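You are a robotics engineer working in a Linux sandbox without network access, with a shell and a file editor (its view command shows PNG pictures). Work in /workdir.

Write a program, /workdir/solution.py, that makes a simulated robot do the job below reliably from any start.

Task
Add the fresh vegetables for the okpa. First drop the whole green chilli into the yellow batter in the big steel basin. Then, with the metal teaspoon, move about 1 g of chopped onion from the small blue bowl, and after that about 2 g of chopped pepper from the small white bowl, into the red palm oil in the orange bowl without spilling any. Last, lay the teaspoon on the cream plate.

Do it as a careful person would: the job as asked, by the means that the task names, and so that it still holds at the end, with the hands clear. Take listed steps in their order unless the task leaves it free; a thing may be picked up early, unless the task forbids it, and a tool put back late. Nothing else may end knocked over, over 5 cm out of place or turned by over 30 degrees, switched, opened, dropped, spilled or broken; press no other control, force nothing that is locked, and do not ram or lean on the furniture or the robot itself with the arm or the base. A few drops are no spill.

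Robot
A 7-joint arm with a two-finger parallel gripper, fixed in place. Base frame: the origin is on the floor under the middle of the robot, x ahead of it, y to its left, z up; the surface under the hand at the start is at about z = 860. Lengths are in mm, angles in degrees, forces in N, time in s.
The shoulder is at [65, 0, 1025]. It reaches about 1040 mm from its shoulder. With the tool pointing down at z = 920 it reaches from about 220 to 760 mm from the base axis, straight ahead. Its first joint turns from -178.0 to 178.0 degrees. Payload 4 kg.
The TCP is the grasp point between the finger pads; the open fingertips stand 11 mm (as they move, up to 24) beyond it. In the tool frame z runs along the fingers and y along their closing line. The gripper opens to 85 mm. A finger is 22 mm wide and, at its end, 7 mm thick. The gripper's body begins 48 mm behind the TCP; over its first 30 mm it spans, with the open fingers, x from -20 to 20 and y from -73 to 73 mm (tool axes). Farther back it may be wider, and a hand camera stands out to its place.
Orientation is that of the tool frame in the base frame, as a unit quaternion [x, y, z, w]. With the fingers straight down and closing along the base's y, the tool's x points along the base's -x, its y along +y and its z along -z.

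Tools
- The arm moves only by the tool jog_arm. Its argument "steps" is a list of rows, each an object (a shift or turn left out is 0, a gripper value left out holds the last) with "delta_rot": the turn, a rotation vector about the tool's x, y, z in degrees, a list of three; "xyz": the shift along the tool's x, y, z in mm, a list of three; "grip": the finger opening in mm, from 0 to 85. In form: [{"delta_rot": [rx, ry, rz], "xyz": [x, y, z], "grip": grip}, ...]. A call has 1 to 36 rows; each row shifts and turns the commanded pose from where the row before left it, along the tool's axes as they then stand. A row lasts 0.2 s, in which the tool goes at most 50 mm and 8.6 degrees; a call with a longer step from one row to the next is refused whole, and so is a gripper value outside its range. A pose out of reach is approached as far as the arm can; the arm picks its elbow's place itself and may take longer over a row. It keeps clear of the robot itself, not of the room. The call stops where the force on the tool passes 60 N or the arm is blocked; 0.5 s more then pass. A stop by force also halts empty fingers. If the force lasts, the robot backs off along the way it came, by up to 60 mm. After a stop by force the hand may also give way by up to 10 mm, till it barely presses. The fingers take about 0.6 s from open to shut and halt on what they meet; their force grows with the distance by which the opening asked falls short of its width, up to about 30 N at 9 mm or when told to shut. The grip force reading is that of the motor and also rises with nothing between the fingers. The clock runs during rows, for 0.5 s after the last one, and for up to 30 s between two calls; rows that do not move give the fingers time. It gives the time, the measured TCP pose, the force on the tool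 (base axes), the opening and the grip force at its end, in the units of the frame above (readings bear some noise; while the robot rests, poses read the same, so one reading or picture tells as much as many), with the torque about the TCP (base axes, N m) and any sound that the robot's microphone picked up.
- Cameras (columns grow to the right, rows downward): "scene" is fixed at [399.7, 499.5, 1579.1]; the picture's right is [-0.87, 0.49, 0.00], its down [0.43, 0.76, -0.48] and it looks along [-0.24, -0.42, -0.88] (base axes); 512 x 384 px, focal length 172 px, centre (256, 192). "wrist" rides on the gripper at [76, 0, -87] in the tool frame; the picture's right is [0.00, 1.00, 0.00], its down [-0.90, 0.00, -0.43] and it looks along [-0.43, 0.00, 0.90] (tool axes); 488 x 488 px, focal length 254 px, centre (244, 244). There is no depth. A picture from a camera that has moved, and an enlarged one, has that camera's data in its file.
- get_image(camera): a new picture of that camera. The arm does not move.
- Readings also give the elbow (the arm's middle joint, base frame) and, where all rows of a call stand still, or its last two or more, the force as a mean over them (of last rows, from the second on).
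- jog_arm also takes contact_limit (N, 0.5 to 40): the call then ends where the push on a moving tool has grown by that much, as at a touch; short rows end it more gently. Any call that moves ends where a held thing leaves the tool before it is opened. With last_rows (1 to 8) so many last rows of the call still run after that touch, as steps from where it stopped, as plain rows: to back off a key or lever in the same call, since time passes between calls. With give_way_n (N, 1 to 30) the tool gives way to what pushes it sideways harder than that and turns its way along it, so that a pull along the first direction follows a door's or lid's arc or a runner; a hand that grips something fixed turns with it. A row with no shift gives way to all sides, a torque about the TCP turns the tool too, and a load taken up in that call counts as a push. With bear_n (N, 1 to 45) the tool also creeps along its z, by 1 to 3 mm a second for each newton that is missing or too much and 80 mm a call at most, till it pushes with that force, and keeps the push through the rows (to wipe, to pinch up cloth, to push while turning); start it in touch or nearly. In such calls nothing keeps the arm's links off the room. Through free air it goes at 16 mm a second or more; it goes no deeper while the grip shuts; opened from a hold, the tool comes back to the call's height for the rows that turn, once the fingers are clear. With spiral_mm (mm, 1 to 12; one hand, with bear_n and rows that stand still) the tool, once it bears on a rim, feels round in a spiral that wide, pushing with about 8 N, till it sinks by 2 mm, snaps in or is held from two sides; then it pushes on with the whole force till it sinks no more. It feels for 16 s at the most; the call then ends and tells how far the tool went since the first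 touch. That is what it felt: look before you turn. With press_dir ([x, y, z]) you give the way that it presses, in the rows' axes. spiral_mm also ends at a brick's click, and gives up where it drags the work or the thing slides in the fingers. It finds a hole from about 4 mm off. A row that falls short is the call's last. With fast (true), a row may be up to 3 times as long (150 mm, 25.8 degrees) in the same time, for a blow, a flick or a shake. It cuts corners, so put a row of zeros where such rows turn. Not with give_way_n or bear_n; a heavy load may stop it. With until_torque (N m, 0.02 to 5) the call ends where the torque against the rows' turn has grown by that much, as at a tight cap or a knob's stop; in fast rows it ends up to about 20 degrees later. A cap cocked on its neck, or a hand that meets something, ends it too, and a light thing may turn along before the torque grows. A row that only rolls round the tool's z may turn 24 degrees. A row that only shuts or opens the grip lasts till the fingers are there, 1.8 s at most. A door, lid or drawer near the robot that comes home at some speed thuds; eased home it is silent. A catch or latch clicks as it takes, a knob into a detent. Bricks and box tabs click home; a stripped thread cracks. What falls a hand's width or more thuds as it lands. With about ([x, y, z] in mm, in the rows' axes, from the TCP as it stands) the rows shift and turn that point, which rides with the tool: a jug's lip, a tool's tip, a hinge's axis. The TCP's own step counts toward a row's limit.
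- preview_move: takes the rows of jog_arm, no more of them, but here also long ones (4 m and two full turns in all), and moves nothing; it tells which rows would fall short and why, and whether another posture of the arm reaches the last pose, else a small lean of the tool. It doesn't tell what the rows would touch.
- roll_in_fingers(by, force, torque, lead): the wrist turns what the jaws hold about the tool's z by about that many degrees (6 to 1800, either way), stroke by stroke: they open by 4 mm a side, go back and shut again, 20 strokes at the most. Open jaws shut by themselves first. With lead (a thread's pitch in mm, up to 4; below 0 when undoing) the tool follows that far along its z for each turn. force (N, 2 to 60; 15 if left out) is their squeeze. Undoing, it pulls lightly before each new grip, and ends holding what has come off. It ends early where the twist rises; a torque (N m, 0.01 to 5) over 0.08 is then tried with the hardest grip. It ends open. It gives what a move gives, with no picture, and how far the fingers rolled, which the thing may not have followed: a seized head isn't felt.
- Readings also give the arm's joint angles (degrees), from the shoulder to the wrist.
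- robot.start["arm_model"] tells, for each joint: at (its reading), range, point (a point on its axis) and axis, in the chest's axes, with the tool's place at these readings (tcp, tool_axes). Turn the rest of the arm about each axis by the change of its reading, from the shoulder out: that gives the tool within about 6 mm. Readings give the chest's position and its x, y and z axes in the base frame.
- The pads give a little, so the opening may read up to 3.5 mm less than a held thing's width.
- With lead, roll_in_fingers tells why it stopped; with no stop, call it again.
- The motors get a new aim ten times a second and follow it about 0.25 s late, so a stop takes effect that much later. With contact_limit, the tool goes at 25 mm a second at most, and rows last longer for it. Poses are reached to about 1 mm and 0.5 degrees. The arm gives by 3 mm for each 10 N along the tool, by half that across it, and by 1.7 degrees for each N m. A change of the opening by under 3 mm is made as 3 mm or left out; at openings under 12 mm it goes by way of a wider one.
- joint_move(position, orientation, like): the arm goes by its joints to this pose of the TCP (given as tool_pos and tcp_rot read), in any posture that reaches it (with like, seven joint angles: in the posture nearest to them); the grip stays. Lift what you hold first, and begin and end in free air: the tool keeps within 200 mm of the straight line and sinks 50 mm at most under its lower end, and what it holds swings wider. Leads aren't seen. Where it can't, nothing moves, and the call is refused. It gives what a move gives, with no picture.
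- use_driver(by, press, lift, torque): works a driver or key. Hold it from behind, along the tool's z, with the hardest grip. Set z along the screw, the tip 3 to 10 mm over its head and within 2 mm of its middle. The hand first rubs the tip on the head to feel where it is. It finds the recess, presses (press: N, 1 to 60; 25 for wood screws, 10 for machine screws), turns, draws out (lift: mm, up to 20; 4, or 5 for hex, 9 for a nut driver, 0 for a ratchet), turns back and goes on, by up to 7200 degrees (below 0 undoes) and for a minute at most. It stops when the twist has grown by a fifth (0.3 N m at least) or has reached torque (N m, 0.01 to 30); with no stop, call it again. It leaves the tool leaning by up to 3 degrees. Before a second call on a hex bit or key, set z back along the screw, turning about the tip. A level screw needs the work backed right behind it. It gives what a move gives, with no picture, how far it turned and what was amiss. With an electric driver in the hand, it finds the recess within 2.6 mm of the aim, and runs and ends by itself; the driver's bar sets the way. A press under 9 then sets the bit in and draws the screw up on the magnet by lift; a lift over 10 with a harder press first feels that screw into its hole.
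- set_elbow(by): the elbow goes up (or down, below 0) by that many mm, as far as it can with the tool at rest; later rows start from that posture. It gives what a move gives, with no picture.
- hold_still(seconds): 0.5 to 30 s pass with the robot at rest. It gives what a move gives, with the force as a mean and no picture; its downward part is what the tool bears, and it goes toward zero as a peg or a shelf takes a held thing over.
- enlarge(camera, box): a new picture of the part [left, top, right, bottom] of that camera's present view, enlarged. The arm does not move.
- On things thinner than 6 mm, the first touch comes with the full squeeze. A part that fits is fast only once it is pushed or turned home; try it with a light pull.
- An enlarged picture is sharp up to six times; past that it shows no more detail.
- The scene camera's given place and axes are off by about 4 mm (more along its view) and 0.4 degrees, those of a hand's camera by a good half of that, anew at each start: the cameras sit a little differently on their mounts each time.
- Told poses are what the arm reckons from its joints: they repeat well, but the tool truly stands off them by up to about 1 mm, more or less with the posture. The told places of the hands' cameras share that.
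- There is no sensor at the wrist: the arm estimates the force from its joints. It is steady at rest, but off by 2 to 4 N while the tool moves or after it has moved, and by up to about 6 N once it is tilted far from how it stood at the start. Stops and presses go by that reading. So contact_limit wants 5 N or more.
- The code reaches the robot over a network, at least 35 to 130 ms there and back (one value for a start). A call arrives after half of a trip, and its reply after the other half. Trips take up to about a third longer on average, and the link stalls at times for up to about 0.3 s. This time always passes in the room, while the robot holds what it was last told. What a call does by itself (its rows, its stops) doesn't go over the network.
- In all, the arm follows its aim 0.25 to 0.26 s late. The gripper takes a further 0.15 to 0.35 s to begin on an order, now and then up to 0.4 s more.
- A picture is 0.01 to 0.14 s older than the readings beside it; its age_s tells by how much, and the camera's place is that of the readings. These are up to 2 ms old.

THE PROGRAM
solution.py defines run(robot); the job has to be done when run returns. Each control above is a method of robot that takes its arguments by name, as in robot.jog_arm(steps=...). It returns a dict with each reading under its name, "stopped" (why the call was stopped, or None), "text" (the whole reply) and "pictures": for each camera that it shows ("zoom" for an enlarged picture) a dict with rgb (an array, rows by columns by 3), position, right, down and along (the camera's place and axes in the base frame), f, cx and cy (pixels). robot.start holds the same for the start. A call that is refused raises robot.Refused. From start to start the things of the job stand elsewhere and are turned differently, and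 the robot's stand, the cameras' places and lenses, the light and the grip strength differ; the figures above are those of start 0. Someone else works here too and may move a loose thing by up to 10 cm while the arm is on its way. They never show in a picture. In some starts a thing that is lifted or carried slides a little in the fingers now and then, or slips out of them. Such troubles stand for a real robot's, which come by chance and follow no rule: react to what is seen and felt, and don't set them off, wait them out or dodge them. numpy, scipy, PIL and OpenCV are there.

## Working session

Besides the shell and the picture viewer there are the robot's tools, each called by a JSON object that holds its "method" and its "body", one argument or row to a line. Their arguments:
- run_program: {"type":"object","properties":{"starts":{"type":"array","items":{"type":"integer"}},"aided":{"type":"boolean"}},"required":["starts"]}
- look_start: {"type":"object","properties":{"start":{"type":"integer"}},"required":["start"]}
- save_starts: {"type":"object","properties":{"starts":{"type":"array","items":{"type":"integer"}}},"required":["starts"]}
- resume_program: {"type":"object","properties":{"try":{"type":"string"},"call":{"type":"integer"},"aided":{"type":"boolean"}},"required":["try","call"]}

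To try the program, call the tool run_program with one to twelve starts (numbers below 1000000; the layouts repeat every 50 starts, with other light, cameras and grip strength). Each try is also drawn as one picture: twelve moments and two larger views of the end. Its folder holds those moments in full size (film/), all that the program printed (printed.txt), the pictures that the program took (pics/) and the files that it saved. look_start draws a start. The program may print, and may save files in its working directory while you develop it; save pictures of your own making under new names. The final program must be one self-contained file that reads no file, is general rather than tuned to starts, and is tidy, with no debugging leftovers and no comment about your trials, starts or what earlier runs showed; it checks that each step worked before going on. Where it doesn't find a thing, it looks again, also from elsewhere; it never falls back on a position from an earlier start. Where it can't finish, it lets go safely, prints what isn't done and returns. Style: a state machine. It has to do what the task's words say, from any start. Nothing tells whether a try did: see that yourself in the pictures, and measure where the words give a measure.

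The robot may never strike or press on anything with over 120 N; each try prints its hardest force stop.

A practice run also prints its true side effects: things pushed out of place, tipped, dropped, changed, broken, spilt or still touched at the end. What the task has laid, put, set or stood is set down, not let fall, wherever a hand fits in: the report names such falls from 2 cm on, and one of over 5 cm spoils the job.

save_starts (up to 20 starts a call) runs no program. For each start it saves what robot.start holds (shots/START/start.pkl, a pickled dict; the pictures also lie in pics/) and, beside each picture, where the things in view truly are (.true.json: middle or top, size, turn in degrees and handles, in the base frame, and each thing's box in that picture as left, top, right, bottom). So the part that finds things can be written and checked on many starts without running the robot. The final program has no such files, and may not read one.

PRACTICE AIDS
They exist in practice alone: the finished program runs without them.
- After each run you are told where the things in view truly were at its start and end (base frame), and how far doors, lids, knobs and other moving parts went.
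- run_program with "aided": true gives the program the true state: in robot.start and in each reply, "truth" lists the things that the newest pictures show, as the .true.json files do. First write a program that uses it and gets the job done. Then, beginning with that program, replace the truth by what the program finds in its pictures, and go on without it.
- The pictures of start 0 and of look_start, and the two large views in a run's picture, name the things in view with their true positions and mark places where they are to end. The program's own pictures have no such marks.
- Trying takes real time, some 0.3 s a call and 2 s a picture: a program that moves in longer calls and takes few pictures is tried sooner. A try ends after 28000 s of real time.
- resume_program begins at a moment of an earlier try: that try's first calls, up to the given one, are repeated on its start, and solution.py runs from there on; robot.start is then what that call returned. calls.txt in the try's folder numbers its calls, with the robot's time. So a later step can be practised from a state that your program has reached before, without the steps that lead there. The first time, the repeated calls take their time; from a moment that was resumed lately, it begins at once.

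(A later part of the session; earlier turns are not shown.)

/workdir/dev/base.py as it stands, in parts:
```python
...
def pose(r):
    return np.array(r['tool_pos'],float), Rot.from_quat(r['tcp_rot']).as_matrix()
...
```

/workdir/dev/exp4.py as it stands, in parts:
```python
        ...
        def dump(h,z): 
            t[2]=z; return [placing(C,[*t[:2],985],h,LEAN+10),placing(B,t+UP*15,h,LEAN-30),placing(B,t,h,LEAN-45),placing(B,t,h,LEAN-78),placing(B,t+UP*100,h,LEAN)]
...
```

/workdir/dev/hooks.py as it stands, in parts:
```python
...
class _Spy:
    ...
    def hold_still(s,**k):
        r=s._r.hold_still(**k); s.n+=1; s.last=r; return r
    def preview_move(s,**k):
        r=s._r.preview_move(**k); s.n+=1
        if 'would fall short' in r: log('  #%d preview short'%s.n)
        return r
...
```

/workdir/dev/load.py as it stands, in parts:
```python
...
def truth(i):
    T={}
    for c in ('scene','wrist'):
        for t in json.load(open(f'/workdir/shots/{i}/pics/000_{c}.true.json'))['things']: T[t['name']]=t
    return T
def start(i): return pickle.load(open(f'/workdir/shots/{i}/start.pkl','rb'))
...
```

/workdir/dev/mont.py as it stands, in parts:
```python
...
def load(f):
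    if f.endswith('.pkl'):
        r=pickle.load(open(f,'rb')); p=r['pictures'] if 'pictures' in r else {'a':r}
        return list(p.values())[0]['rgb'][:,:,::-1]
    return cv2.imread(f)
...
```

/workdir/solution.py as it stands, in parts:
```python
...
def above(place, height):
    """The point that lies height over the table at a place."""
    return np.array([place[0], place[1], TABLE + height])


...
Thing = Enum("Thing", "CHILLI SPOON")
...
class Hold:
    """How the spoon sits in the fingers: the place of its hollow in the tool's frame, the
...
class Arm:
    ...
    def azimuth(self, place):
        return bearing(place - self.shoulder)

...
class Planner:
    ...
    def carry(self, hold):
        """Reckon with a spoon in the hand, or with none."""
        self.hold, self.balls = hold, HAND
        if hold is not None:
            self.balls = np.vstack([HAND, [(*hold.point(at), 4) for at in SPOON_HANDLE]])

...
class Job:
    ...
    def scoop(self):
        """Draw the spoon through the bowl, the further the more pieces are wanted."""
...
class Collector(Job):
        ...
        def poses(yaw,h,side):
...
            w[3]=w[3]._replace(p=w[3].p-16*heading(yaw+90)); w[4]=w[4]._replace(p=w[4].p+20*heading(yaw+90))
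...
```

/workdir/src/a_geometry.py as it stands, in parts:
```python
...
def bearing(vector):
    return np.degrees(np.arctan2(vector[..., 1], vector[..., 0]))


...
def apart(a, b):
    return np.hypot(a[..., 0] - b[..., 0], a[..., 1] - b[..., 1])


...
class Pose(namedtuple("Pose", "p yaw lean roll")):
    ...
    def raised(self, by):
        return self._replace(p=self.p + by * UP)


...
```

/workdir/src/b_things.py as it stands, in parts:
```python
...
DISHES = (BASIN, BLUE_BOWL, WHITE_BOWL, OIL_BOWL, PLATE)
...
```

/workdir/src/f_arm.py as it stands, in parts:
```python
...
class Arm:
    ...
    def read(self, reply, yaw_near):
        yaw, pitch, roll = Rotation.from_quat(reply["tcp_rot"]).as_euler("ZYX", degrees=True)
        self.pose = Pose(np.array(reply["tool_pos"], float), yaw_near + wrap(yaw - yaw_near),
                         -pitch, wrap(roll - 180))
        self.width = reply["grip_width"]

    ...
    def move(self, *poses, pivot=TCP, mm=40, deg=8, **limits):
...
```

```bash
cd /workdir; for f in hooks trace collect ds net res1 v3 load; do echo "#### $f"; cat dev/$f.py; done; cat dev/build.sh; ls runs | tail -30
```

```text
#### hooks


# ================= dev hooks
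import pickle as _pk, time as _time
_LOG=open('log.txt','w')
def log(*a): print(*a,file=_LOG,flush=True)
class _Spy:
    def __init__(s,robot):
        s._r=robot; s.start=robot.start; s.Refused=robot.Refused; s.n=0; s.truth={}; s.last=robot.start; s.tag=''; s._t(robot.start)
    def _t(s,r):
        for t in r.get('truth') or []: s.truth[t['name']]=t
    def jog_arm(s,**k):
        r=s._r.jog_arm(**k); s.n+=1; s.last=r
        y,p,ro=Rotation.from_quat(r['tcp_rot']).as_euler('ZYX',degrees=True)
        log('  #%d t%.1f rows %d'%(s.n,r['t'],len(k['steps'])),np.round(r['tool_pos']).astype(int),'%d %d %d'%(y,-p,wrap(ro-180)),'F',np.round(r['contact_force']).astype(int),'w',r['grip_width'],r['stopped'] or '',[x for x in r if 'reach' in x or 'sound' in x or 'heard' in x] or '')
        return r
    def joint_move(s,**k):
        r=s._r.joint_move(**k); s.n+=1; s.last=r; log('  #%d joint_move t%.1f'%(s.n,r['t']),np.round(r['joint angles']).astype(int),r['stopped']); return r
    def hold_still(s,**k):
        r=s._r.hold_still(**k); s.n+=1; s.last=r; return r
    def preview_move(s,**k):
        r=s._r.preview_move(**k); s.n+=1
        if 'would fall short' in r: log('  #%d preview short'%s.n)
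        return r
    def _pic(s,r):
        s.n+=1; s._t(r); pic=dict(list(r['pictures'].values())[0]); pic.pop('rgb')
        _pk.dump(dict(pic=pic,truth=r.get('truth'),p=s.last['tool_pos'],q=s.last['tcp_rot'],tag=s.tag),open('v%03d.pkl'%s.n,'wb'))
        log('  #%d picture'%s.n); return r
    def get_image(s,**k): return s._pic(s._r.get_image(**k))
    def enlarge(s,**k): return s._pic(s._r.enlarge(**k))
    def __getattr__(s,n): return getattr(s._r,n)
#### trace
_Job=Job
def _wrapfn(name,fmt):
    f=globals()[name]
    def g(*a,**k):
        r=f(*a,**k); log('    '+name,fmt(r,a)); return r
    globals()[name]=g
def _holdfmt(r,a):
    h,q=r; t=SPY.truth.get('teaspoon'); pose=a[0].pose; o=pose.point(h.point(np.array([0,0,7.])))
    ax=pose.axes@h.axes
    return '#%d %s q%.2f depth %.0f | err %s pitch %.0f/%s'%(SPY.n,np.round(h.values).astype(int),q,h.pinch[2],t and np.round((o-t['centre'])@pose.axes).astype(int),np.degrees(np.arcsin(-ax[2,0])),t and t['tilt'])
_wrapfn('fit_hold',_holdfmt)
_dit=Finder.dish_is_there
def _dit2(s,dish,view):
    p,q=fit_rim(view,dish,s.planner.dishes[dish]); t=SPY.truth.get(dish.name)
    log('    rim',dish.name,'%.2f'%q,t and np.round(p-t['centre'],1)[:2]); return _dit(s,dish,view)
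Finder.dish_is_there=_dit2
for _s in State:
    _n=_s.name.lower()
    if hasattr(Job,_n):
        def _mk(n,f):
            def g(s):
                log(n.upper(),'load',s.load,{k:round(float(v),1) for k,v in s.added.items()}); SPY.tag=n; return f(s)
            return g
        setattr(Job,_n,_mk(_n,getattr(Job,_n)))
def run(robot):
    global SPY
    SPY=_Spy(robot); np.set_printoptions(suppress=True); j=Job(SPY); _pk.dump(tuple(j.arm.mount),open('mount.pkl','wb')); j.run()
_wrapfn('fit_spoon',lambda r,a:'r%.0f q%.2f'%r[2:]+(' err %s tilt %s'%(np.round(r[0]-SPY.truth['teaspoon']['centre'],1),SPY.truth['teaspoon']['tilt']) if 'teaspoon' in SPY.truth else ''))
#### collect
from scipy.spatial import Delaunay
class Collector(Job):
    N=14
    def __init__(s,robot):
        super().__init__(robot); s.rng=np.random.default_rng(int(abs(robot.start['pictures']['scene']['position'][0])*100)); s.rec=[]; s.spots=None; s.pick(); s.shots=[]
    def pick(s):
        k=int(len(s.rec)>=6); s.portions=[PORTIONS[k]]; s.h=s.rng.integers(*((6,17),(4,14))[k])
        if len(s.rec)==6: s.tracks=[]
        if len(s.rec)>=s.N: s.portions=[]
    def helping(s): return s.h
    def pieces_on_spoon(s):
        a=s.arm; s.follow_spoon(a.look()); h=s.planner.hold; v=a.look(a.pose.point(h.hollow),38)
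        s.shots.append(dict(n=SPY.n,hold=h.values,clear=s.hold_clear)); return 1
    def count(s):
        s.shots=[]; r=Job.count(s); s.load_fits=True; return s.due()
    def find_spots(s):
        a=s.arm; T=SPY.truth; home,yaw=s.homes[Thing.SPOON]
        pts=[home+70*heading(yaw),home-70*heading(yaw),s.homes[Thing.CHILLI][0]]+[p+c for d,p in s.planner.dishes.items() for c in circle(d.wall[0][0]+15,0,8)]
        hull=Delaunay(np.array(pts)[:,:2]); g=lattice(np.arange(-800,800,8.),np.arange(-800,800,8.),[TABLE])
        ok=(a.radius(g)>250)&(a.radius(g)<640)
        for c in circle(22,0,6): ok&=hull.find_simplex((g+c)[:,:2])>=0
        for d,p in s.planner.dishes.items(): ok&=apart(g,p)>d.wall[-1][0]+42
        for n,t in T.items():
            if 'centre' in t and 'size' in t and n not in ['teaspoon','chilli pepper']+[d.name for d in DISHES] and t['centre'][2]>TABLE: ok&=apart(g,np.array(t['centre']))>min(max(t['size'][:2])/2,130)+45
        for u in (-60,-30,0,30,60): ok&=apart(g,home+u*heading(yaw))>50
        g=g[ok]; g=g[np.argsort(a.radius(g))]; out=[]
        while len(g): out.append(g[0]); g=g[apart(g,g[0])>72]
        pl=s.planner.dishes[PLATE]; out=out[::2]+out[1::2]
        log('spots',len(out)); return out
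    def pour(s):
        a=s.arm; P=s.planner
        if s.spots is None: s.spots=s.find_spots(); s.si=0
        spot=s.spots[s.si%len(s.spots)]; s.si+=1; z=spot[2]-TABLE
        def poses(yaw,h,side):
            w=s.spoon_poses(spot,yaw,((0,110,-14),(-15,70,0),(-24,20+z,28),(-24,20+z,42),(-24,h+z,74),(-20,90,40),(0,110,-14)))
            w[3]=w[3]._replace(p=w[3].p-16*heading(yaw+90)); w[4]=w[4]._replace(p=w[4].p+20*heading(yaw+90))
            return [w[0]._replace(p=w[0].p+side*78*heading(yaw+90))]+w
        W=P.choose([(abs(yaw-a.pose.yaw)/200+h/10+(a.radius(poses(yaw,h,side)[0].p)>560)*5,poses(yaw,h,side)) for yaw in a.azimuth(spot)+np.arange(-160,161,20) for h in (20,35,50) for side in (-1,1)],spot,P.hold.tip)
        P.go(W[0],30); s.pieces_on_spoon(); a.look(spot,68); before=SPY.n
        s.load=0; tip=P.hold.tip; src=s.portions[0].name; h=s.h
        a.move(*W[1:6],pivot=tip,mm=20,deg=5); a.move(*W[6:],W[0],pivot=tip)
        a.look(spot,68); after=SPY.n; shots=s.shots; s.shots=[]
        if len(s.rec)%5==0: s.pieces_on_spoon()
        s.rec.append(dict(last=W[5].point(tip)[2]-TABLE,src=src,h=h,shots=shots,empty=s.shots,before=before,after=after,spot=spot)); _pk.dump(s.rec,open('rec.pkl','wb'))
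        s.pick(); return s.due()
    def report(s): print(len(s.rec),s.spoon_laid)
def run(robot):
    global SPY
    SPY=_Spy(robot); np.set_printoptions(suppress=True); j=Collector(SPY); _pk.dump(tuple(j.arm.mount),open('mount.pkl','wb')); j.run()
#### ds
exec(open('/workdir/dev/load.py').read())
import os
KB=4.  # px/mm of the stored crops: u 84..16 downward, v -22..22
GRID=lattice(84-(np.arange(272)+.5)/KB,22-(np.arange(176)+.5)/KB,[9.]).reshape(272,176,3)
def crop(d,h):
    v=d['view']; pts=d['pose'].p+(h.hollow+(GRID-SPOON_HOLLOW)@h.axes.T)@d['pose'].axes.T
    return v.sample(cv2.GaussianBlur(v.rgb,(0,0),.6),pts)
def table(v,spot,yaw,K=3.):
    g=lattice(-np.arange(-66,66,1/K),-np.arange(-60,60,1/K),[0.]).reshape(396,360,3)@turn(yaw).T+spot+3*UP
    return v.sample(v.rgb,g)
if __name__=='__main__':
  for run in sys.argv[1:]:
    out='data/'+run.split('/')[1]+'.pkl'
    if os.path.exists(out) or not os.path.exists(run+'/rec.pkl'): continue
    S={d['n']:d for d in shots(run,['pour','count'])}; R=pickle.load(open(run+'/rec.pkl','rb')); L=[]
    for k,r in enumerate(R):
        f=lambda s:(lambda h:dict(img=crop(S[s['n']],h),hold=h.values,clear=s['clear']))(Hold(np.r_[s['hold'],0][:6]))
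        yaw=S[r['before']]['pose'].yaw
        L.append(dict(k=k,last=r.get('last'),src=r['src'],h=r['h'],views=[f(s) for s in r['shots']],empty=[f(s) for s in r['empty']],
                      A=table(S[r['before']]['view'],r['spot'],yaw),B=table(S[r['after']]['view'],r['spot'],yaw)))
    pickle.dump(L,open(out,'wb'))
#### net
exec(open('/workdir/dev/load.py').read())
from numpy.lib.stride_tricks import as_strided
f32=np.float32
# crop: 2 px/mm, u 81..21 (120 rows), v 20..-20 (80 cols)
CU,CV=np.meshgrid(81-(np.arange(120)+.5)/2,20-(np.arange(80)+.5)/2,indexing='ij')
MASK=ramp(np.minimum(np.hypot((CU-48)/25.5,CV/17.5),np.hypot((CU-70)/9.5,CV/13)),1.06,.98).astype(f32)
def features(rgb):
    x=np.log(rgb.astype(f32)+12); r,g,b=cv2.split(x); l=.6*r+.2*g+.2*b
    return np.dstack([np.tanh(7*(l-cv2.GaussianBlur(l,(0,0),2.5))),1.5*(l-np.average(l,weights=MASK)),1.5*(r-g),2*(b-g)])*MASK[...,None]
LAYERS=((5,4,12,2),(3,12,20,2),(3,20,20,1),(3,20,20,2),(3,20,20,1),(3,20,16,1),(1,16,1,1))
def init(rng):
    P=[]
    for k,a,b,s in LAYERS: P+=[(rng.normal(size=(k*k*a,b))*np.sqrt(2/(k*k*a))*(.3 if b==1 else .5 if a==b and s==1 else 1)).astype(f32),np.zeros(b,f32)]
    return P
def cols(x,k,s):
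    p=k//2; x=np.pad(x,((0,0),(p,p),(p,p),(0,0))); n,h,w,c=x.shape; oh,ow=(h-k)//s+1,(w-k)//s+1; t=x.strides
    return as_strided(x,(n,oh,ow,k,k*c),(t[0],t[1]*s,t[2]*s,t[1],t[3])).reshape(n*oh*ow,k*k*c),(n,oh,ow)
def forward(P,x,tape=None):
    for i,(k,a,b,s) in enumerate(LAYERS):
        c,sh=cols(x,k,s); y=(c@P[2*i]+P[2*i+1]).reshape(*sh,b)
        if b>1: y=np.maximum(y,0)
        if tape is not None: tape.append((c,x.shape,y>0))
        x=x+y if a==b and s==1 else y
    return x[...,0]/8
def backward(P,tape,g):
    G=[None]*len(P); g=(g/8)[...,None].astype(f32)
    for i in range(len(LAYERS)-1,-1,-1):
        k,a,b,s=LAYERS[i]; c,xs,m=tape[i]; gy=g*m if b>1 else g; gf=gy.reshape(-1,b)
        G[2*i]=c.T@gf; G[2*i+1]=gf.sum(0)
        if i==0: break
        if s==1: gx=(cols(gy,k,1)[0]@P[2*i].reshape(k,k,a,b)[::-1,::-1].transpose(0,1,3,2).reshape(-1,a)).reshape(xs)
        else:
            n,oh,ow,_=gy.shape; gx=np.zeros((n,xs[1]+2,xs[2]+2,a),f32); Wk=P[2*i].reshape(k,k,a,b)
            for u in range(k):
                for v in range(k): gx[:,u:u+oh*s:s,v:v+ow*s:s]+=(gf@Wk[u,v].T).reshape(n,oh,ow,a)
            gx=gx[:,1:-1,1:-1]
        g=gx+g if a==b and s==1 else gx
    return G
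OU,OV=81-(np.arange(15)*8+.5)/2,20-(np.arange(10)*8+.5)/2
def density(C):
    D=np.zeros((15,10),f32)
    for u,v in C:
        d=np.outer(np.exp(-(OU-u)**2/11),np.exp(-(OV-v)**2/11)); D+=d/d.sum()
    return D
def augment(rng,im,C=None,amount=1.):
    """im: stored crop at 2 px/mm (136 x 88)"""
    if rng is None: return features(im[6:126,4:84]),C
    a=np.radians(rng.normal(0,2)*amount); sc=1+rng.normal(0,.02)*amount; fl=rng.choice([-1,1]); sh=rng.normal(0,(.7,1))*amount*2
    A=sc*np.array([[np.cos(a)*fl,-np.sin(a)],[np.sin(a)*fl,np.cos(a)]]); t=np.array([39.5,67.5])+sh-A@np.array([43.5,73.5])
    x=cv2.warpAffine(im,np.c_[A,t],(80,120),flags=cv2.INTER_CUBIC,borderMode=cv2.BORDER_REPLICATE).astype(f32)
    x=255*(x/255)**f32(np.exp(rng.normal(0,.08)))*np.exp(rng.normal(0,.15)+rng.normal(0,.04,3)).astype(f32)
    if rng.random()<.3: x=cv2.GaussianBlur(x,(0,0),rng.uniform(.3,.7))
    x=np.clip(x+rng.standard_normal(x.shape,f32)*f32(rng.uniform(0,2.2)),0,255)
    if C is not None and len(C):
        p=np.c_[(22-C[:,1])*2-.5,(84-C[:,0])*2-.5]@A.T+t; C=np.c_[81-(p[:,1]+.5)/2,20-(p[:,0]+.5)/2]
    return features(x),C
class Adam:
    def __init__(s,P): s.m=[0*p for p in P]; s.v=[0*p for p in P]; s.t=0
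    def step(s,P,G,lr,wd=.02):
        s.t+=1; nr=np.sqrt(sum((g*g).sum() for g in G)); s.avg=nr if s.t==1 else .98*s.avg+.02*min(nr,2*s.avg); c=f32(min(1,2*s.avg/nr))
        for p,g,m,v in zip(P,G,s.m,s.v):
            g=g*c; m*=.9; m+=.1*g; v*=.995; v+=.005*g*g; p-=lr*((m/(1-.9**s.t))/(np.sqrt(v/(1-.995**s.t))+1e-8)+wd*p*(p.ndim>1))
def synthetic():
    S=[(np.load(f,mmap_mode='r'),pickle.load(open(f[:-3]+'pkl','rb'))) for f in sorted(glob.glob('/workdir/data/syn*.npy'))]
    def draw(rng):
        X,L=S[rng.integers(len(S))]; i=rng.integers(len(L)); return augment(rng,np.array(X[i]),L[i])
    return draw
def huber(e,d=1.): return np.clip(e,-d,d)
if __name__=='__main__':
    rng=np.random.default_rng(0); P=init(rng); opt=Adam(P); draw=synthetic(); N=int(sys.argv[1]); B=24; t0=time.time(); E=[]
    for it in range(N):
        S=[draw(rng) for _ in range(B)]; x=np.stack([s[0] for s in S]); D=np.stack([density(s[1]) for s in S]); tape=[]
        y=forward(P,x,tape); e=(y-D).sum((1,2)); E.append(((e*e).mean(),((y-D)**2).sum((1,2)).mean()))
        opt.step(P,backward(P,tape,(y-D)+.02*huber(e)[:,None,None]),3e-3*min(1,it/300+.01)*(.02+.98*(1-it/N)))
        if (it+1)%max(N//20,1)==0: print(it,'%.0fs'%(time.time()-t0),np.sqrt(np.mean(E,0)).round(3),flush=True); E=[]; pickle.dump(P,open('data/pre.net','wb'))
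#### res1
def run(robot):
    global SPY
    SPY=_Spy(robot); np.set_printoptions(suppress=True)
    j=Job.__new__(Job); a=j.arm=Arm.__new__(Arm); a.robot=SPY; st=_pk.load(open('/workdir/shots/%d/start.pkl'%START,'rb'))
    a.shoulder=np.array(st["arm_model"]["point"][0])*(1,1,0)+st["chest position"]; a.lens=st["pictures"]["wrist"]; a.mount=Mount(*_pk.load(open('/workdir/'+RUN+'/mount.pkl','rb'))); a.read(robot.start,YAW)
    _A=globals()['Arm']; globals()['Arm']=lambda r:a; Job.__init__(j,SPY); globals()['Arm']=_A
    for d in DISHES: j.planner.dishes[d]=above(SPY.truth[d.name]['centre'],0) if d.name in SPY.truth else above((2000,0),0)
    j.chilli_added=True; body(j)
START,RUN,YAW=1,'runs/027_start1',101
def body(j):
    j.finder.lies[Thing.SPOON]=above((439,-74),0),101.
    st=State.PICK_SPOON
    for i in range(3):
        j.visits[st]+=1; st=getattr(j,st.name.lower())()
        if st is State.SCOOP: break
#### v3
exec(open('/workdir/dev/load.py').read())
S=shots(sys.argv[1]); ns=[int(x) for x in sys.argv[2].split(',')]; sz=int(sys.argv[3]) if len(sys.argv)>3 else 330
sheet([cv2.putText(cv2.resize(d['pic']['rgb'][...,::-1],(sz,sz),interpolation=cv2.INTER_AREA),str(d['n']),(3,15),0,.5,(0,255,255)) for d in S if d['n'] in ns],min(len(ns),1400//sz))
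#### load
import glob,pickle,json,time,sys
for _f in sorted(glob.glob('/workdir/src/[a-z]_*.py')): exec(compile(open(_f).read(),_f,'exec'))
np.set_printoptions(suppress=True,linewidth=200)
def truth(i):
    T={}
    for c in ('scene','wrist'):
        for t in json.load(open(f'/workdir/shots/{i}/pics/000_{c}.true.json'))['things']: T[t['name']]=t
    return T
def start(i): return pickle.load(open(f'/workdir/shots/{i}/start.pkl','rb'))
def topose(p,q):
    y,pi,r=Rotation.from_quat(q).as_euler('ZYX',degrees=True); return Pose(np.array(p,float),y,-pi,wrap(r-180))
def mount_of(run):
    import os
    if os.path.exists(run+'/mount.pkl'): return Mount(*pickle.load(open(run+'/mount.pkl','rb')))
    s=start(int(run.rstrip('/').split('start')[-1])); return fit_mount(s['pictures']['wrist'],topose(s['tool_pos'],s['tcp_rot']))
def shots(run,tags=None):
    """the pictures of a run: dicts with view, truth, tag, pose"""
    out=[]; m=mount_of(run)
    pngs=[f for f in sorted(glob.glob(run+'/pics/*.png'),key=lambda f:int(f.split('/')[-1].split('_')[0])) if '/000_' not in f]
    for f,g in zip(pngs,sorted(glob.glob(run+'/v*.pkl'),key=lambda f:int(f.split('/v')[-1][:-4]))):
        d=pickle.load(open(g,'rb'))
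        if tags and d['tag'] not in tags: continue
        d['pic']['rgb']=cv2.imread(f)[...,::-1]; d['file']=f; d['n']=int(g.split('/v')[-1][:-4])
        d['pose']=topose(d['p'],d['q']); d['zoom']='zoom' in f; d['scene']='scene' in f
        d['view']=View(d['pic']) if d['scene'] else View(d['pic'],d['pose'],m); d['T']={t['name']:t for t in d['truth'] or []}
        d['R']=d['pose'].axes; d['p']=np.array(d['p']); out.append(d)
    return out
def sheet(tiles,cols,name='dev/m.png'):
    tiles=list(tiles)
    while len(tiles)%cols: tiles.append(tiles[0]*0)
    cv2.imwrite(name,np.vstack([np.hstack(tiles[i:i+cols]) for i in range(0,len(tiles),cols)]))
#!/bin/bash
cd /workdir; cat src/[a-z]_*.py "$@" > solution.py; python -c "compile(open('solution.py').read(),'s','exec')" && wc -l solution.py
021_start13
021_start17
021_start18
021_start19
021_start24
021_start27
021_start3
021_start30
021_start8
022_start24
023_start3
024_start1
024_start4
025_start1
025_start4
025_start5
026_start1
026_start4
027_start1
027_start2
027_start3
028_start1
029_start10
029_start11
029_start12
029_start13
029_start6
029_start7
029_start8
029_start9
```

```bash
cd /workdir; for s in 10 6; do echo "=== $s"; cat runs/029_start$s/printed.txt | sort | uniq -c | sort -rn | head -8; n=$(grep -n "RECOVER" runs/029_start$s/log.txt | head -30 | cut -d: -f1 | tr '\n' ' '); echo $n; wc -l runs/029_start$s/log.txt; done
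```

```text
=== 10
     15 SCOOP: no clear way was found
      1 PICK_SPOON: stopped in row 6: the held thing left the tool; the commanded pose is now the measured one
      1 PICK_SPOON: stopped in row 5: the held thing left the tool; the commanded pose is now the measured one
      1 2 False
85 198 240 252 262 272 282 292 302 312 322 332 342 352 362 372 383
392 runs/029_start10/log.txt
=== 6
     16 SCOOP: no clear way was found
      1 SCOOP: the arm fell short of its aim
      1 6 False
351 372 391 410 429 448 467 486 505 524 543 562 581 600 619 638 658
667 runs/029_start6/log.txt
```

```bash
cd /workdir; sed -n 205,262p runs/029_start10/log.txt | cut -c1-150; echo ======; sed -n 325,378p runs/029_start6/log.txt | cut -c1-150
```

```text
  #153 picture
    fit_spoon r10 q0.73 err [-0.9  0.7 -7. ] tilt 18
  #155 t207.0 rows 5 [335 259 976] 179 12 0 F [ 0 -2  0] w 20.0  
  #156 t208.1 rows 2 [336 260 916] 178 11 0 F [-1  0  0] w 20.0  
  #157 picture
    fit_spoon r10 q0.76 err [-0.7 -0.8 -7. ] tilt 18
LEVEL_SPOON load 0 {}
  #159 t209.3 rows 2 [336 259 977] 178 11 0 F [-1  0  0] w 20.0  
  #160 t210.7 rows 2 [336 260 976] 178 11 0 F [ 0 -1  1] w 0.0  
  #161 t212.2 rows 4 [377 256 900] 178 6 0 F [-2  0  1] w 0.0  
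  #162 t213.3 rows 3 [378 258 887] 178 5 0 F [-1  0  5] w 0.0  
  #163 t215.2 rows 6 [378 256 988] 179 5 0 F [-1 -1 -1] w 0.0  
PICK_SPOON load 0 {}
  #164 t216.6 rows 2 [378 257 988] 178 5 0 F [-1 -1  0] w 20.0  
  #166 t218.2 rows 5 [ 380  257 1170] 178 11 0 F [-1 -1  0] w 20.0  
  #167 picture
    fit_spoon r-1 q0.75 err [-1.2  2.5 -7. ] tilt 0
  #169 t220.4 rows 5 [333 258 976] 179 12 0 F [ 0 -2  1] w 20.0  
  #170 t221.5 rows 2 [336 260 916] 179 12 0 F [-2 -1  1] w 20.0  
  #171 picture
    fit_spoon r0 q0.70 err [-1.2  1.1 -7. ] tilt 0
  #172 t223.4 rows 1 [335 258 886] 179 11 0 F [-1 -2  1] w 20.0  
  #173 t224.8 rows 2 [335 258 886] -179 11 0 F [-1 -1  1] w 6.8  
  #174 t226.9 rows 7 [ 335  258 1007] 179 11 0 F [ 0 -2  0] w 6.8  
  #175 picture
    fit_hold #175 [54  1 29 13 -1  1] q0.77 depth 17 | err [1 1 0] pitch 1/1
SCOOP load 0 {}
  #176 preview short
  #177 preview short
  #178 preview short
  #179 preview short
  #180 preview short
  #181 preview short
  #182 preview short
  #183 preview short
RECOVER load 0 {}
  #185 t230.6 rows 4 [ 335  258 1037] 179 11 0 F [-1  0  0] w 6.8  
  #186 t231.7 rows 3 [ 336  258 1040] 179 26 0 F [1 1 0] w 6.8  
SCOOP load 0 {}
  #187 preview short
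  #188 preview short
  #189 preview short
  #190 preview short
  #191 preview short
  #192 preview short
  #193 preview short
  #194 preview short
RECOVER load 0 {}
SCOOP load 0 {}
  #196 preview short
  #197 preview short
  #198 preview short
  #199 preview short
  #200 preview short
  #201 preview short
  #202 preview short
  #203 preview short
RECOVER load 0 {}
======
    fit_hold #228 [35  0 34 20  0  3] q0.69 depth 19 | err [-1  0  2] pitch 0/3
  #229 t353.8 rows 5 [208 274 891] 120 19 0 F [ 1 -2  0] w 6.1  
  #230 t355.2 rows 2 [208 274 891] 120 19 0 F [ 1 -2  1] w 20.0  
  #231 t356.6 rows 4 [208 274 922] 120 19 0 F [ 0 -1 -2] w 20.0  
  #232 t357.9 rows 3 [ 209  274 1011] 120 19 0 F [ 0 -1 -1] w 20.0  
PICK_SPOON load 0 {}
  #233 t358.9 rows 2 [ 209  274 1011] 120 19 0 F [ 0 -1  0] w 20.0  
  #235 t360.9 rows 6 [ 238  224 1170] 120 12 0 F [ 0 -1 -2] w 20.0  
  #236 picture
    fit_spoon r-2 q0.73 err [ 1.8  1.1 -7. ] tilt 0
  #238 t363.3 rows 5 [216 261 976] 120 11 0 F [ 1 -1  0] w 20.0  
  #239 t364.4 rows 2 [218 263 917] 120 12 0 F [ 0 -1  0] w 20.0  
  #240 picture
    fit_spoon r0 q0.67 err [ 0.7 -0.1 -7. ] tilt 0
  #241 t366.5 rows 1 [215 262 886] 120 12 0 F [ 0 -1  0] w 20.0  
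  #242 t367.9 rows 2 [215 262 886] 120 12 0 F [ 0 -1  0] w 6.7  
  #243 t370.2 rows 7 [ 217  262 1006] 121 11 0 F [ 0  0 -1] w 6.7  
  #244 picture
    fit_hold #244 [51  0 33 17  0  2] q0.64 depth 18 | err [0 0 0] pitch 6/6
SCOOP load 0 {}
  #246 t373.7 rows 11 [462 227 988] 107 17 0 F [0 1 0] w 6.7  
  #247 t375.1 rows 3 [461 227 955] 108 17 0 F [ 0 -2  0] w 6.7  
  #248 picture
    fit_hold #248 [51  0 34 18  0  4] q0.63 depth 18 | err [0 0 0] pitch 1/3
    rim white bowl 0.93 [ 0.6 -0.9]
  #249 t377.5 rows 8 [457 240 982] 107 -11 0 F [ 0  1 -2] w 6.7  ['out of reach, approached as far as the arm can']
RECOVER load 0 {}
  #251 t380.7 rows 4 [ 457  240 1013] 107 -10 0 F [ 1  1 -1] w 6.7  
  #252 t383.2 rows 9 [ 457  241 1040] 107 31 0 F [ 1 -2 -1] w 6.4  
SCOOP load 0 {}
  #253 preview short
  #254 preview short
  #255 preview short
  #256 preview short
  #257 preview short
  #258 preview short
  #259 preview short
  #260 preview short
  #261 preview short
  #262 preview short
  #263 preview short
  #264 preview short
  #265 preview short
  #266 preview short
  #267 preview short
  #268 preview short
  #269 preview short
RECOVER load 0 {}
SCOOP load 0 {}
  #271 preview short
  #272 preview short
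  #273 preview short
  #274 preview short
  #275 preview short
```

```bash
cd /workdir; cat > dev/q1.py <<'E'
exec(open('/workdir/dev/load.py').read())
for i in (6,10):
    s=start(i); T=truth(i); sh=np.array(s["arm_model"]["point"][0])*(1,1,0)+s["chest position"]
    print(i,sh,s['joint angles'],s['arm_model']['range'])
    for d in DISHES: c=np.array(T[d.name]['centre']); print('  ',d.name,c,'r%.0f az%.0f'%(apart(c,sh),bearing(c-sh)))
E
python dev/q1.py; sed -n 1,5p runs/029_start10/calls.txt | cut -c1-200; sed -n 172,178p runs/029_start10/calls.txt | cut -c1-200; cat dev/kin.py | head -20
```

```text
6 [  60.     0.  1024.9] [120.5, -15.9, 79.8, 76.4, 16.4, 105.9, 143.4] [[-175.0, 175.0], [-126.0, 126.0], [-175.0, 175.0], [2.0, 145.0], [-175.0, 175.0], [-117.0, 117.0], [-175.0, 175.0]]
   steel basin [672. 491. 910.] r785 az39
   blue bowl [249. 546. 884.] r578 az71
   white bowl [438. 296. 884.] r480 az38
   orange bowl [594. 184. 893.] r565 az19
   cream plate [698. -82. 879.] r643 az-7
10 [  60.     0.  1024.9] [14.1, 1.5, -13.7, 86.0, 0.4, 92.6, 152.3] [[-175.0, 175.0], [-126.0, 126.0], [-175.0, 175.0], [2.0, 145.0], [-175.0, 175.0], [-117.0, 117.0], [-175.0, 175.0]]
   steel basin [672. 561. 910.] r830 az43
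   blue bowl [327. 516. 884.] r581 az63
   white bowl [468. 374. 884.] r553 az43
   orange bowl [594. 255. 893.] r592 az26
   cream plate [655.  -8. 879.] r595 az-1
1 0.2 s get_image
2 4.5 s joint_move
3 4.5 s preview_move
4 7.8 s jog_arm
5 7.9 s get_image
172 223.4 s jog_arm
173 224.8 s jog_arm
174 226.9 s jog_arm
175 226.9 s get_image
176 227.3 s preview_move
177 227.3 s preview_move
178 227.4 s preview_move
import numpy as np
from scipy.spatial.transform import Rotation as Rot
class Chain:
    def __init__(s,start):
        m=start['arm_model']; C=np.array(start['chest axes']).T; o=np.array(start['chest position'])
        s.at=np.radians(m['at']); s.lim=np.radians(m['range'])
        s.pt=np.array(m['point'])@C.T+o; s.ax=np.array(m['axis'])@C.T; s.ax/=np.linalg.norm(s.ax,axis=1)[:,None]
        s.p0=C@m['tcp']+o; s.R0=Rot.from_matrix(C@np.array(m['tool_axes']).T).as_matrix()
        s.K=np.array([np.cross(np.eye(3),a) for a in s.ax]); s.K2=s.K@s.K
    def fk(s,q):
        d=q-s.at; Rs=np.eye(3)+np.sin(d)[:,None,None]*s.K+(1-np.cos(d))[:,None,None]*s.K2
        R=np.eye(3); t=np.zeros(3); P=np.empty((7,3)); A=np.empty((7,3))
        for i in range(7):
            P[i]=R@s.pt[i]+t; A[i]=R@s.ax[i]; R=R@Rs[i]; t=P[i]-R@s.pt[i]
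        return R@s.p0+t,R@s.R0,P,A
```

```bash
cd /workdir; cat > dev/res2.py <<'E'
START,RUN,YAW=10,'runs/029_start10',179
def body(j):
    a=j.arm; T=_pk.load(open('/workdir/data/t10.pkl','rb'))
    for d in DISHES: j.planner.dishes[d]=above(T[d.name]['centre'],0)
    j.held=Thing.SPOON; j.hold_clear=True; j.planner.carry(Hold([54,1,29,13,-1,1]))
    print(SPY.hold_still(seconds=.5)['joint angles'])
    def reaches(poses):
        rows=a.rows([p.p for p in poses],[p.axes for p in poses]); r=SPY._r.preview_move(steps=rows[:36])
        print(len(rows),[(int(a.azimuth(p.p)),int(p.yaw)) for p in poses[:6]],str(r)[:400]); return "would fall short" not in r
    a.reaches=reaches
    try: j.scoop()
    except Trouble as e: print(e)
E
python - <<'E'
exec(open('/workdir/dev/load.py').read())
pickle.dump(truth(10),open('/workdir/data/t10.pkl','wb'))
E
head -8 dev/res1.py > /tmp/r.py; dev/build.sh dev/hooks.py dev/trace.py /tmp/r.py dev/res2.py; tail -22 solution.py | head -10
```

```text
1277 solution.py
    SPY=_Spy(robot); np.set_printoptions(suppress=True); j=Job(SPY); _pk.dump(tuple(j.arm.mount),open('mount.pkl','wb')); j.run()
_wrapfn('fit_spoon',lambda r,a:'r%.0f q%.2f'%r[2:]+(' err %s tilt %s'%(np.round(r[0]-SPY.truth['teaspoon']['centre'],1),SPY.truth['teaspoon']['tilt']) if 'teaspoon' in SPY.truth else ''))
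def run(robot):
    global SPY
    SPY=_Spy(robot); np.set_printoptions(suppress=True)
    j=Job.__new__(Job); a=j.arm=Arm.__new__(Arm); a.robot=SPY; st=_pk.load(open('/workdir/shots/%d/start.pkl'%START,'rb'))
    a.shoulder=np.array(st["arm_model"]["point"][0])*(1,1,0)+st["chest position"]; a.lens=st["pictures"]["wrist"]; a.mount=Mount(*_pk.load(open('/workdir/'+RUN+'/mount.pkl','rb'))); a.read(robot.start,YAW)
    _A=globals()['Arm']; globals()['Arm']=lambda r:a; Job.__init__(j,SPY); globals()['Arm']=_A
    for d in DISHES: j.planner.dishes[d]=above(SPY.truth[d.name]['centre'],0) if d.name in SPY.truth else above((2000,0),0)
    j.chilli_added=True; body(j)
```

{"method": "resume_program", "body": {
  "try": "029_start10",
  "call": 175,
  "aided": true
}}

```text
start 10: the program ran to its end; ended at 229 s after 12 calls; force stops 0; side effects: spilled 2 ml, and the words allow no drop; teaspoon is still touched; something was spilt; picture: runs/030_start10/film.png
truly, at the start (base frame, mm): chilli pepper middle [193.0, 629.0, 866.0], turned -51.0 degrees; steel basin middle [672.0, 561.0, 910.0], turned -45.0 degrees; teaspoon middle [315.0, 257.0, 867.0], turned 177.0 degrees; blue bowl middle [327.0, 516.0, 884.0], turned -57.0 degrees; orange bowl middle [594.0, 255.0, 893.0], turned -45.0 degrees; white bowl middle [468.0, 374.0, 884.0], turned 38.0 degrees; cream plate middle [655.0, -8.0, 879.0], turned 37.0 degrees
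truly, at the end (base frame, mm): steel basin middle [672.0, 561.0, 910.0], turned -45.0 degrees; teaspoon middle [324.0, 257.0, 987.0], turned 180.0 degrees; blue bowl middle [327.0, 516.0, 884.0], turned -57.0 degrees; orange bowl middle [594.0, 255.0, 893.0], turned -45.0 degrees; white bowl middle [468.0, 374.0, 884.0], turned 38.0 degrees; cream plate middle [655.0, -8.0, 879.0], turned 37.0 degrees
truly, parts that move: second counter drawer slides from 0 (shut) to 475 (open) mm: 0 at the start, 0 to 0 on the way, 0 at the end; third counter drawer slides from 0 (shut) to 475 (open) mm: 0 at the start, 0 to 0 on the way, 0 at the end; left counter cupboard door turns from 0 (shut) to 108 (open) degrees: 0 at the start, 0 to 0 on the way, 0 at the end
 'would fall short': 'row 3, 4, 5, 6, 7, 8, 9, 10, 11, 12, 13, 14, 15, 16, 17, 18, 19, 20, 21, 22, 23 (row 3: joint 1 at its end (1 is at 
23 [(48, 140), (53, 100), (59, 61), (64, 22), (69, -17), (69, -17)] {'stopped': None, 'text': 'would fall short: row 3, 4, 5, 6, 7, 8, 9, 10, 11, 12, 13, 14, 15, 16, 17, 18, 19, 20, 21, 22, 23 (row 3: joint 1 at its end (1 is at the shoulder); short by 60.0 mm and 40.0 degrees; another posture of the arm reaches the last pose)', 'would fall short': 'row 3, 4, 5, 6, 7, 8, 9, 10, 11, 12, 13, 14, 15, 16, 17, 18, 19, 20, 21, 22, 23 (row 3: joint 1 at its end (1 is at 
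23 [(48, 138), (53, 96), (59, 55), (64, 14), (69, -27), (69, -27)] {'stopped': None, 'text': 'would fall short: row 2, 3, 4, 5, 6, 7, 8, 9, 10, 11, 12, 13, 14, 15, 16, 17, 18, 19, 20, 21, 22, 23 (row 2: joint 1 at its end (1 is at the shoulder); short by 4.0 mm and 3.0 degrees; another posture of the arm reaches the last pose)', 'would fall short': 'row 2, 3, 4, 5, 6, 7, 8, 9, 10, 11, 12, 13, 14, 15, 16, 17, 18, 19, 20, 21, 22, 23 (row 2: joint 1 at its end (1 is
23 [(48, 136), (53, 92), (58, 49), (64, 6), (69, -37), (69, -37)] {'stopped': None, 'text': 'would fall short: row 2, 3, 4, 5, 6, 7, 8, 9, 10, 11, 12, 13, 14, 15, 16, 17, 18, 19, 20, 21, 22, 23 (row 2: joint 1 at its end (1 is at the shoulder); short by 6.0 mm and 4.0 degrees; another posture of the arm reaches the last pose)', 'would fall short': 'row 2, 3, 4, 5, 6, 7, 8, 9, 10, 11, 12, 13, 14, 15, 16, 17, 18, 19, 20, 21, 22, 23 (row 2: joint 1 at its end (1 is
20 [(49, 151), (56, 122), (56, 122), (59, 122), (59, 122), (59, 122)] {'stopped': None, 'text': 'would fall short: row 1, 2, 3, 4, 5, 6, 7, 8, 9, 10, 11, 12, 13, 14, 15, 16, 17, 18, 20 (row 1: joint 1 at its end (1 is at the shoulder); short by 31.0 mm and 9.0 degrees; another posture of the arm reaches the last pose)', 'would fall short': 'row 1, 2, 3, 4, 5, 6, 7, 8, 9, 10, 11, 12, 13, 14, 15, 16, 17, 18, 20 (row 1: joint 1 at its end (1 is at the shoulder); short 
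22 [(49, 135), (56, 91), (62, 46), (69, 2), (69, 2), (65, 2)] {'stopped': None, 'text': 'would fall short: row 2, 3, 4, 5, 6, 7, 8, 9, 10, 11, 12, 13, 14, 15, 16, 17, 18, 19, 20, 21, 22 (row 2: joint 1 at its end (1 is at the shoulder); short by 18.0 mm and 10.0 degrees; another posture of the arm reaches the last pose)', 'would fall short': 'row 2, 3, 4, 5, 6, 7, 8, 9, 10, 11, 12, 13, 14, 15, 16, 17, 18, 19, 20, 21, 22 (row 2: joint 1 at its end (1 is at th
no clear way was found
```

```bash
cd /workdir; head -1 runs/030_start10/printed.txt | cut -c1-200; grep -h "joint_move" runs/029_start*/log.txt | head; sed -n 60,100p runs/029_start10/log.txt | cut -c1-110
```

```text
[167.4, -45.8, 90.1, 94.6, 34.2, 88.7, 99.7]
  #2 joint_move t4.5 [ 24  10  -5  69   1 101  89] None
  #2 joint_move t2.9 [ 64  10   0  69   0 101  90] None
  #2 joint_move t6.7 [  3  10   3  69   0 101  91] None
  #2 joint_move t3.4 [-46  10   2  69   0 101 -89] None
  #2 joint_move t6.1 [ 20  10   3  69  -1 101  91] None
  #2 joint_move t6.5 [-10  10   0  69   0 101 -90] None
  #2 joint_move t4.3 [ 21  10  -3  69   0 101  90] None
  #2 joint_move t6.0 [ 20  10   2  69   0 101  90] None
  #28 t45.4 rows 1 [189 635 884] 128 0 0 F [-1 -1  0] w 28.4  
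  #29 t46.7 rows 2 [189 635 884] 128 0 0 F [-1 -1  0] w 14.4  
  #30 t48.6 rows 6 [ 189  635 1025] 128 0 0 F [-1  0  1] w 14.4  
DROP_CHILLI load 0 {}
  #32 t52.7 rows 17 [ 565  406 1212] 102 19 -13 F [-1  0  0] w 14.4  
  #33 picture
    rim steel basin 0.89 [1.9 1.5]
  #35 t55.6 rows 7 [ 665  553 1018] 102 14 -25 F [-2  1 -1] w 14.0  
  #36 picture
  #37 t57.0 rows 3 [665 555 948] 102 14 -26 F [-1  1  0] w 14.0  
  #38 t58.4 rows 2 [665 555 947] 102 14 -26 F [-2  0 -1] w 38.4  
  #39 t60.1 rows 2 [ 665  556 1019] 102 14 -25 F [-2  2 -1] w 38.4  
  #40 t61.6 rows 2 [ 665  555 1019] 102 15 -25 F [-1  1 -1] w 0.0  
PICK_SPOON load 0 {}
  #41 t63.0 rows 2 [ 665  555 1018] 102 15 -25 F [-1  1 -1] w 20.0  
  #43 t66.0 rows 12 [ 371  256 1170] 177 11 0 F [-2  1  0] w 20.0  
  #44 picture
    fit_spoon r-1 q0.75 err [-0.7  1.  -7. ] tilt 0
  #46 t68.3 rows 5 [326 257 977] 177 12 0 F [ 0 -1  2] w 20.0  
  #47 t69.3 rows 2 [326 257 917] 177 12 0 F [-2 -1  1] w 20.0  
  #48 picture
    fit_spoon r1 q0.68 err [-0.9  0.2 -7. ] tilt 0
  #49 t71.2 rows 1 [326 257 886] 177 11 0 F [-2  0  1] w 20.0  
  #50 t72.6 rows 2 [326 257 886] 177 11 0 F [-2 -1  2] w 6.8  
  #51 t73.9 rows 7 [326 257 954] 177 11 0 F [-1 -2  0] w 0.0 stopped in row 5: the held thing left the tool; t
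RECOVER load 0 {}
  #53 t76.8 rows 2 [326 257 954] 177 11 0 F [-1 -1 -1] w 26.0  
  #54 t78.2 rows 4 [326 256 984] 177 11 0 F [-2  0  0] w 26.0  
  #55 t79.3 rows 3 [ 326  257 1040] 177 11 0 F [-2  0  0] w 26.0  
PICK_SPOON load 0 {}
  #56 t80.9 rows 2 [ 326  257 1040] 177 11 0 F [-1  0  1] w 20.0  
  #58 t82.3 rows 4 [ 378  254 1169] 177 11 0 F [0 0 0] w 20.0  
  #59 picture
    fit_spoon r-11 q0.73 err [-0.8  2.6 -7. ] tilt 13
  #61 t84.6 rows 5 [331 257 976] 177 11 0 F [0 0 1] w 20.0  
  #62 t85.6 rows 2 [331 258 916] 177 12 0 F [-1  0 -1] w 20.0  
  #63 picture
    fit_spoon r-7 q0.75 err [-1.3  1.4 -7. ] tilt 13
LEVEL_SPOON load 0 {}
  #65 t87.0 rows 2 [331 257 977] 177 11 0 F [-1  1  0] w 20.0  
  #66 t88.5 rows 2 [331 257 977] 177 11 0 F [-1  1  0] w 0.0  
```

```bash
cd /workdir; cat > dev/res2.py <<'E'
START,RUN,YAW=10,'runs/029_start10',179
def body(j):
    a=j.arm; T=_pk.load(open('/workdir/data/t10.pkl','rb'))
    for d in DISHES: j.planner.dishes[d]=above(T[d.name]['centre'],0)
    j.held=Thing.SPOON; j.hold_clear=True; j.planner.carry(Hold([54,1,29,13,-1,1]))
    def show(r): print(r['t'],r['joint angles'],r['elbow'],r['tool_pos'],r['tcp_rot'],r['stopped'])
    show(SPY.hold_still(seconds=.5))
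    r=SPY.set_elbow(by=300); show(r); print(r['text'][:300])
    r=SPY.set_elbow(by=300); show(r)
    for k in range(4):
        a.move(a.pose.raised(60),a.pose,mm=10); show(SPY.last)
    a.move(a.pose._replace(yaw=a.pose.yaw-130)); show(SPY.last)
    for k in range(2):
        a.move(a.pose.raised(60),a.pose,mm=10); show(SPY.last)
E
dev/build.sh dev/hooks.py dev/trace.py /tmp/r.py dev/res2.py
```

```text
1279 solution.py
```

{"method": "resume_program", "body": {
  "try": "029_start10",
  "call": 175,
  "aided": true
}}

```text
start 10: the program ran to its end; ended at 255 s after 11 calls; force stops 0; side effects: spilled 2 ml, and the words allow no drop; teaspoon is still touched; something was spilt; picture: runs/031_start10/film.png
truly, at the start (base frame, mm): chilli pepper middle [193.0, 629.0, 866.0], turned -51.0 degrees; steel basin middle [672.0, 561.0, 910.0], turned -45.0 degrees; teaspoon middle [315.0, 257.0, 867.0], turned 177.0 degrees; blue bowl middle [327.0, 516.0, 884.0], turned -57.0 degrees; orange bowl middle [594.0, 255.0, 893.0], turned -45.0 degrees; white bowl middle [468.0, 374.0, 884.0], turned 38.0 degrees; cream plate middle [655.0, -8.0, 879.0], turned 37.0 degrees
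truly, at the end (base frame, mm): steel basin middle [672.0, 561.0, 910.0], turned -45.0 degrees; teaspoon middle [342.0, 266.0, 986.0], turned 50.0 degrees; blue bowl middle [327.0, 516.0, 884.0], turned -57.0 degrees; orange bowl middle [594.0, 255.0, 893.0], turned -45.0 degrees; white bowl middle [468.0, 374.0, 884.0], turned 38.0 degrees; cream plate middle [655.0, -8.0, 879.0], turned 37.0 degrees
228.6 [167.4, -45.8, 90.1, 94.6, 34.2, 88.7, 99.7] [353.0, -52.8, 1323.2] [335.3, 257.5, 1006.5] [0.001, 0.995, 0.0, -0.104] None
230.3 [173.6, -28.2, 118.4, 94.4, 15.2, 79.2, 122.3] [253.8, -7.1, 1398.0] [335.5, 257.5, 1006.5] [0.002, 0.995, 0.0, -0.104] None
t: 230.3
tool_pos: [335.5, 257.5, 1006.5]
tcp_rot: [0.002, 0.995, 0.0, -0.104]
contact_force: [-0.6, -0.9, 0.4]
ft_torque: [0.1, -0.23, -0.13]
grip_width: 6.8
gripper_force: 29.8
joint angles: [173.6, -28.2, 118.4, 94.4, 15.2, 79.2, 122.3]
elbow: [253.8, -7.1, 1398.0]
out of reach, approached as far
231.2 [173.6, -28.2, 118.3, 94.5, 15.3, 79.2, 122.3] [253.8, -7.1, 1398.0] [335.3, 257.4, 1006.4] [0.001, 0.995, 0.0, -0.104] None
234.6 [171.9, -30.2, 114.2, 94.4, 17.7, 79.9, 119.4] [266.1, -15.1, 1391.2] [335.5, 257.8, 1006.3] [0.001, 0.995, 0.0, -0.105] None
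237.9 [172.2, -29.8, 114.8, 94.5, 17.3, 79.7, 119.8] [264.1, -14.1, 1393.0] [335.0, 257.6, 1005.8] [0.001, 0.995, -0.001, -0.104] None
241.3 [172.1, -29.9, 114.7, 94.4, 17.3, 79.8, 119.8] [265.1, -13.9, 1392.0] [335.0, 257.8, 1006.0] [0.001, 0.995, 0.0, -0.105] None
244.6 [172.1, -29.8, 114.9, 94.5, 17.2, 79.8, 119.9] [264.1, -14.1, 1393.1] [335.1, 257.4, 1006.1] [0.002, 0.995, 0.0, -0.105] None
248.6 [157.1, -5.6, 113.7, 113.6, 4.8, 51.8, 4.4] [97.9, -0.1, 1444.1] [334.8, 257.9, 1006.1] [0.902, 0.418, 0.1, -0.044] None
251.5 [151.8, -8.3, 105.5, 113.2, 8.8, 52.7, -0.2] [115.0, -14.0, 1442.1] [334.6, 258.2, 1006.4] [0.902, 0.418, 0.095, -0.045] None
254.9 [150.9, -9.1, 104.0, 113.3, 9.9, 52.7, -1.4] [118.9, -18.1, 1441.0] [334.7, 257.9, 1005.8] [0.902, 0.418, 0.095, -0.045] None
```

```bash
cd /workdir; grep -h "fit_hold" runs/029_start8/log.txt | awk '{$1="";print}' | cut -c1-45 | awk 'NR%3==0' | head -30; echo; grep -h "fit_hold" runs/029_start11/log.txt | awk '{$1="";print}' | cut -c1-45 | head -20; tail -3 data/pre.log
```

```text
 #59 [54 1 32 13 -1 -2] q0.61 depth 20 | err 
 #72 [54 1 30 12 -1 -2] q0.70 depth 19 | err 
 #83 [55 1 30 12 0 -6] q0.62 depth 19 | err [
 #99 [54 1 31 14 -1 -3] q0.60 depth 19 | err 
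 #106 [54 1 31 13 -1 -4] q0.59 depth 19 | err
 #118 [54 1 31 14 -1 -1] q0.63 depth 19 | err
 #125 [54 1 32 14 -1 -2] q0.54 depth 19 | err
 #139 [54 0 15 -2 0 1] q0.66 depth 18 | err [
 #149 [54 0 15 -2 0 -1] q0.59 depth 18 | err 
 #161 [54 0 15 -2 0 -1] q0.52 depth 18 | err 
 #168 [54 0 14 -3 0 3] q0.64 depth 17 | err [
 #182 [54 0 15 -2 0 0] q0.62 depth 17 | err [
 #189 [53 0 16 -1 0 -2] q0.78 depth 18 | err 
 #204 [54 0 15 -2 0 -1] q0.64 depth 18 | err 
 #223 [54 0 16 -2 0 3] q0.57 depth 18 | err [
 #230 [54 0 17 -1 0 -1] q0.71 depth 18 | err 
 #245 [54 0 16 -2 0 2] q0.66 depth 18 | err [
 #258 [ 50 1 4 -13 -1 -1] q0.63 depth 16 | er

 #52 [55 0 29 12 0 -1] q0.69 depth 18 | err [
 #56 [55 0 29 12 0 -1] q0.71 depth 18 | err [
 #59 [55 0 29 12 0 -4] q0.69 depth 18 | err [
 #62 [55 0 29 12 0 -3] q0.65 depth 18 | err [
 #66 [55 0 29 12 0 -3] q0.66 depth 18 | err [
 #72 [53 2 23 11 -1 -4] q0.47 depth 13 | err 
 #72 [54 0 10 -7 1 0] q0.57 depth 17 | err [0
 #77 [54 0 10 -8 0 -3] q0.65 depth 18 | err [
 #80 [54 0 11 -6 0 -2] q0.61 depth 17 | err [
 #83 [54 0 11 -6 0 -6] q0.56 depth 18 | err [
 #83 [54 0 11 -6 0 -6] q0.56 depth 18 | err [
 #107 [54 0 12 -5 1 0] q0.65 depth 17 | err [
 #110 [54 0 12 -4 1 2] q0.71 depth 17 | err [
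 #115 [54 0 11 -4 1 2] q0.69 depth 16 | err [
 #118 [54 0 12 -5 1 3] q0.71 depth 17 | err [
 #123 [54 0 11 -5 1 3] q0.71 depth 16 | err [
37499 1893s [0.839 0.382]
39999 2041s [0.831 0.378]
42499 2190s [0.812 0.374]
```

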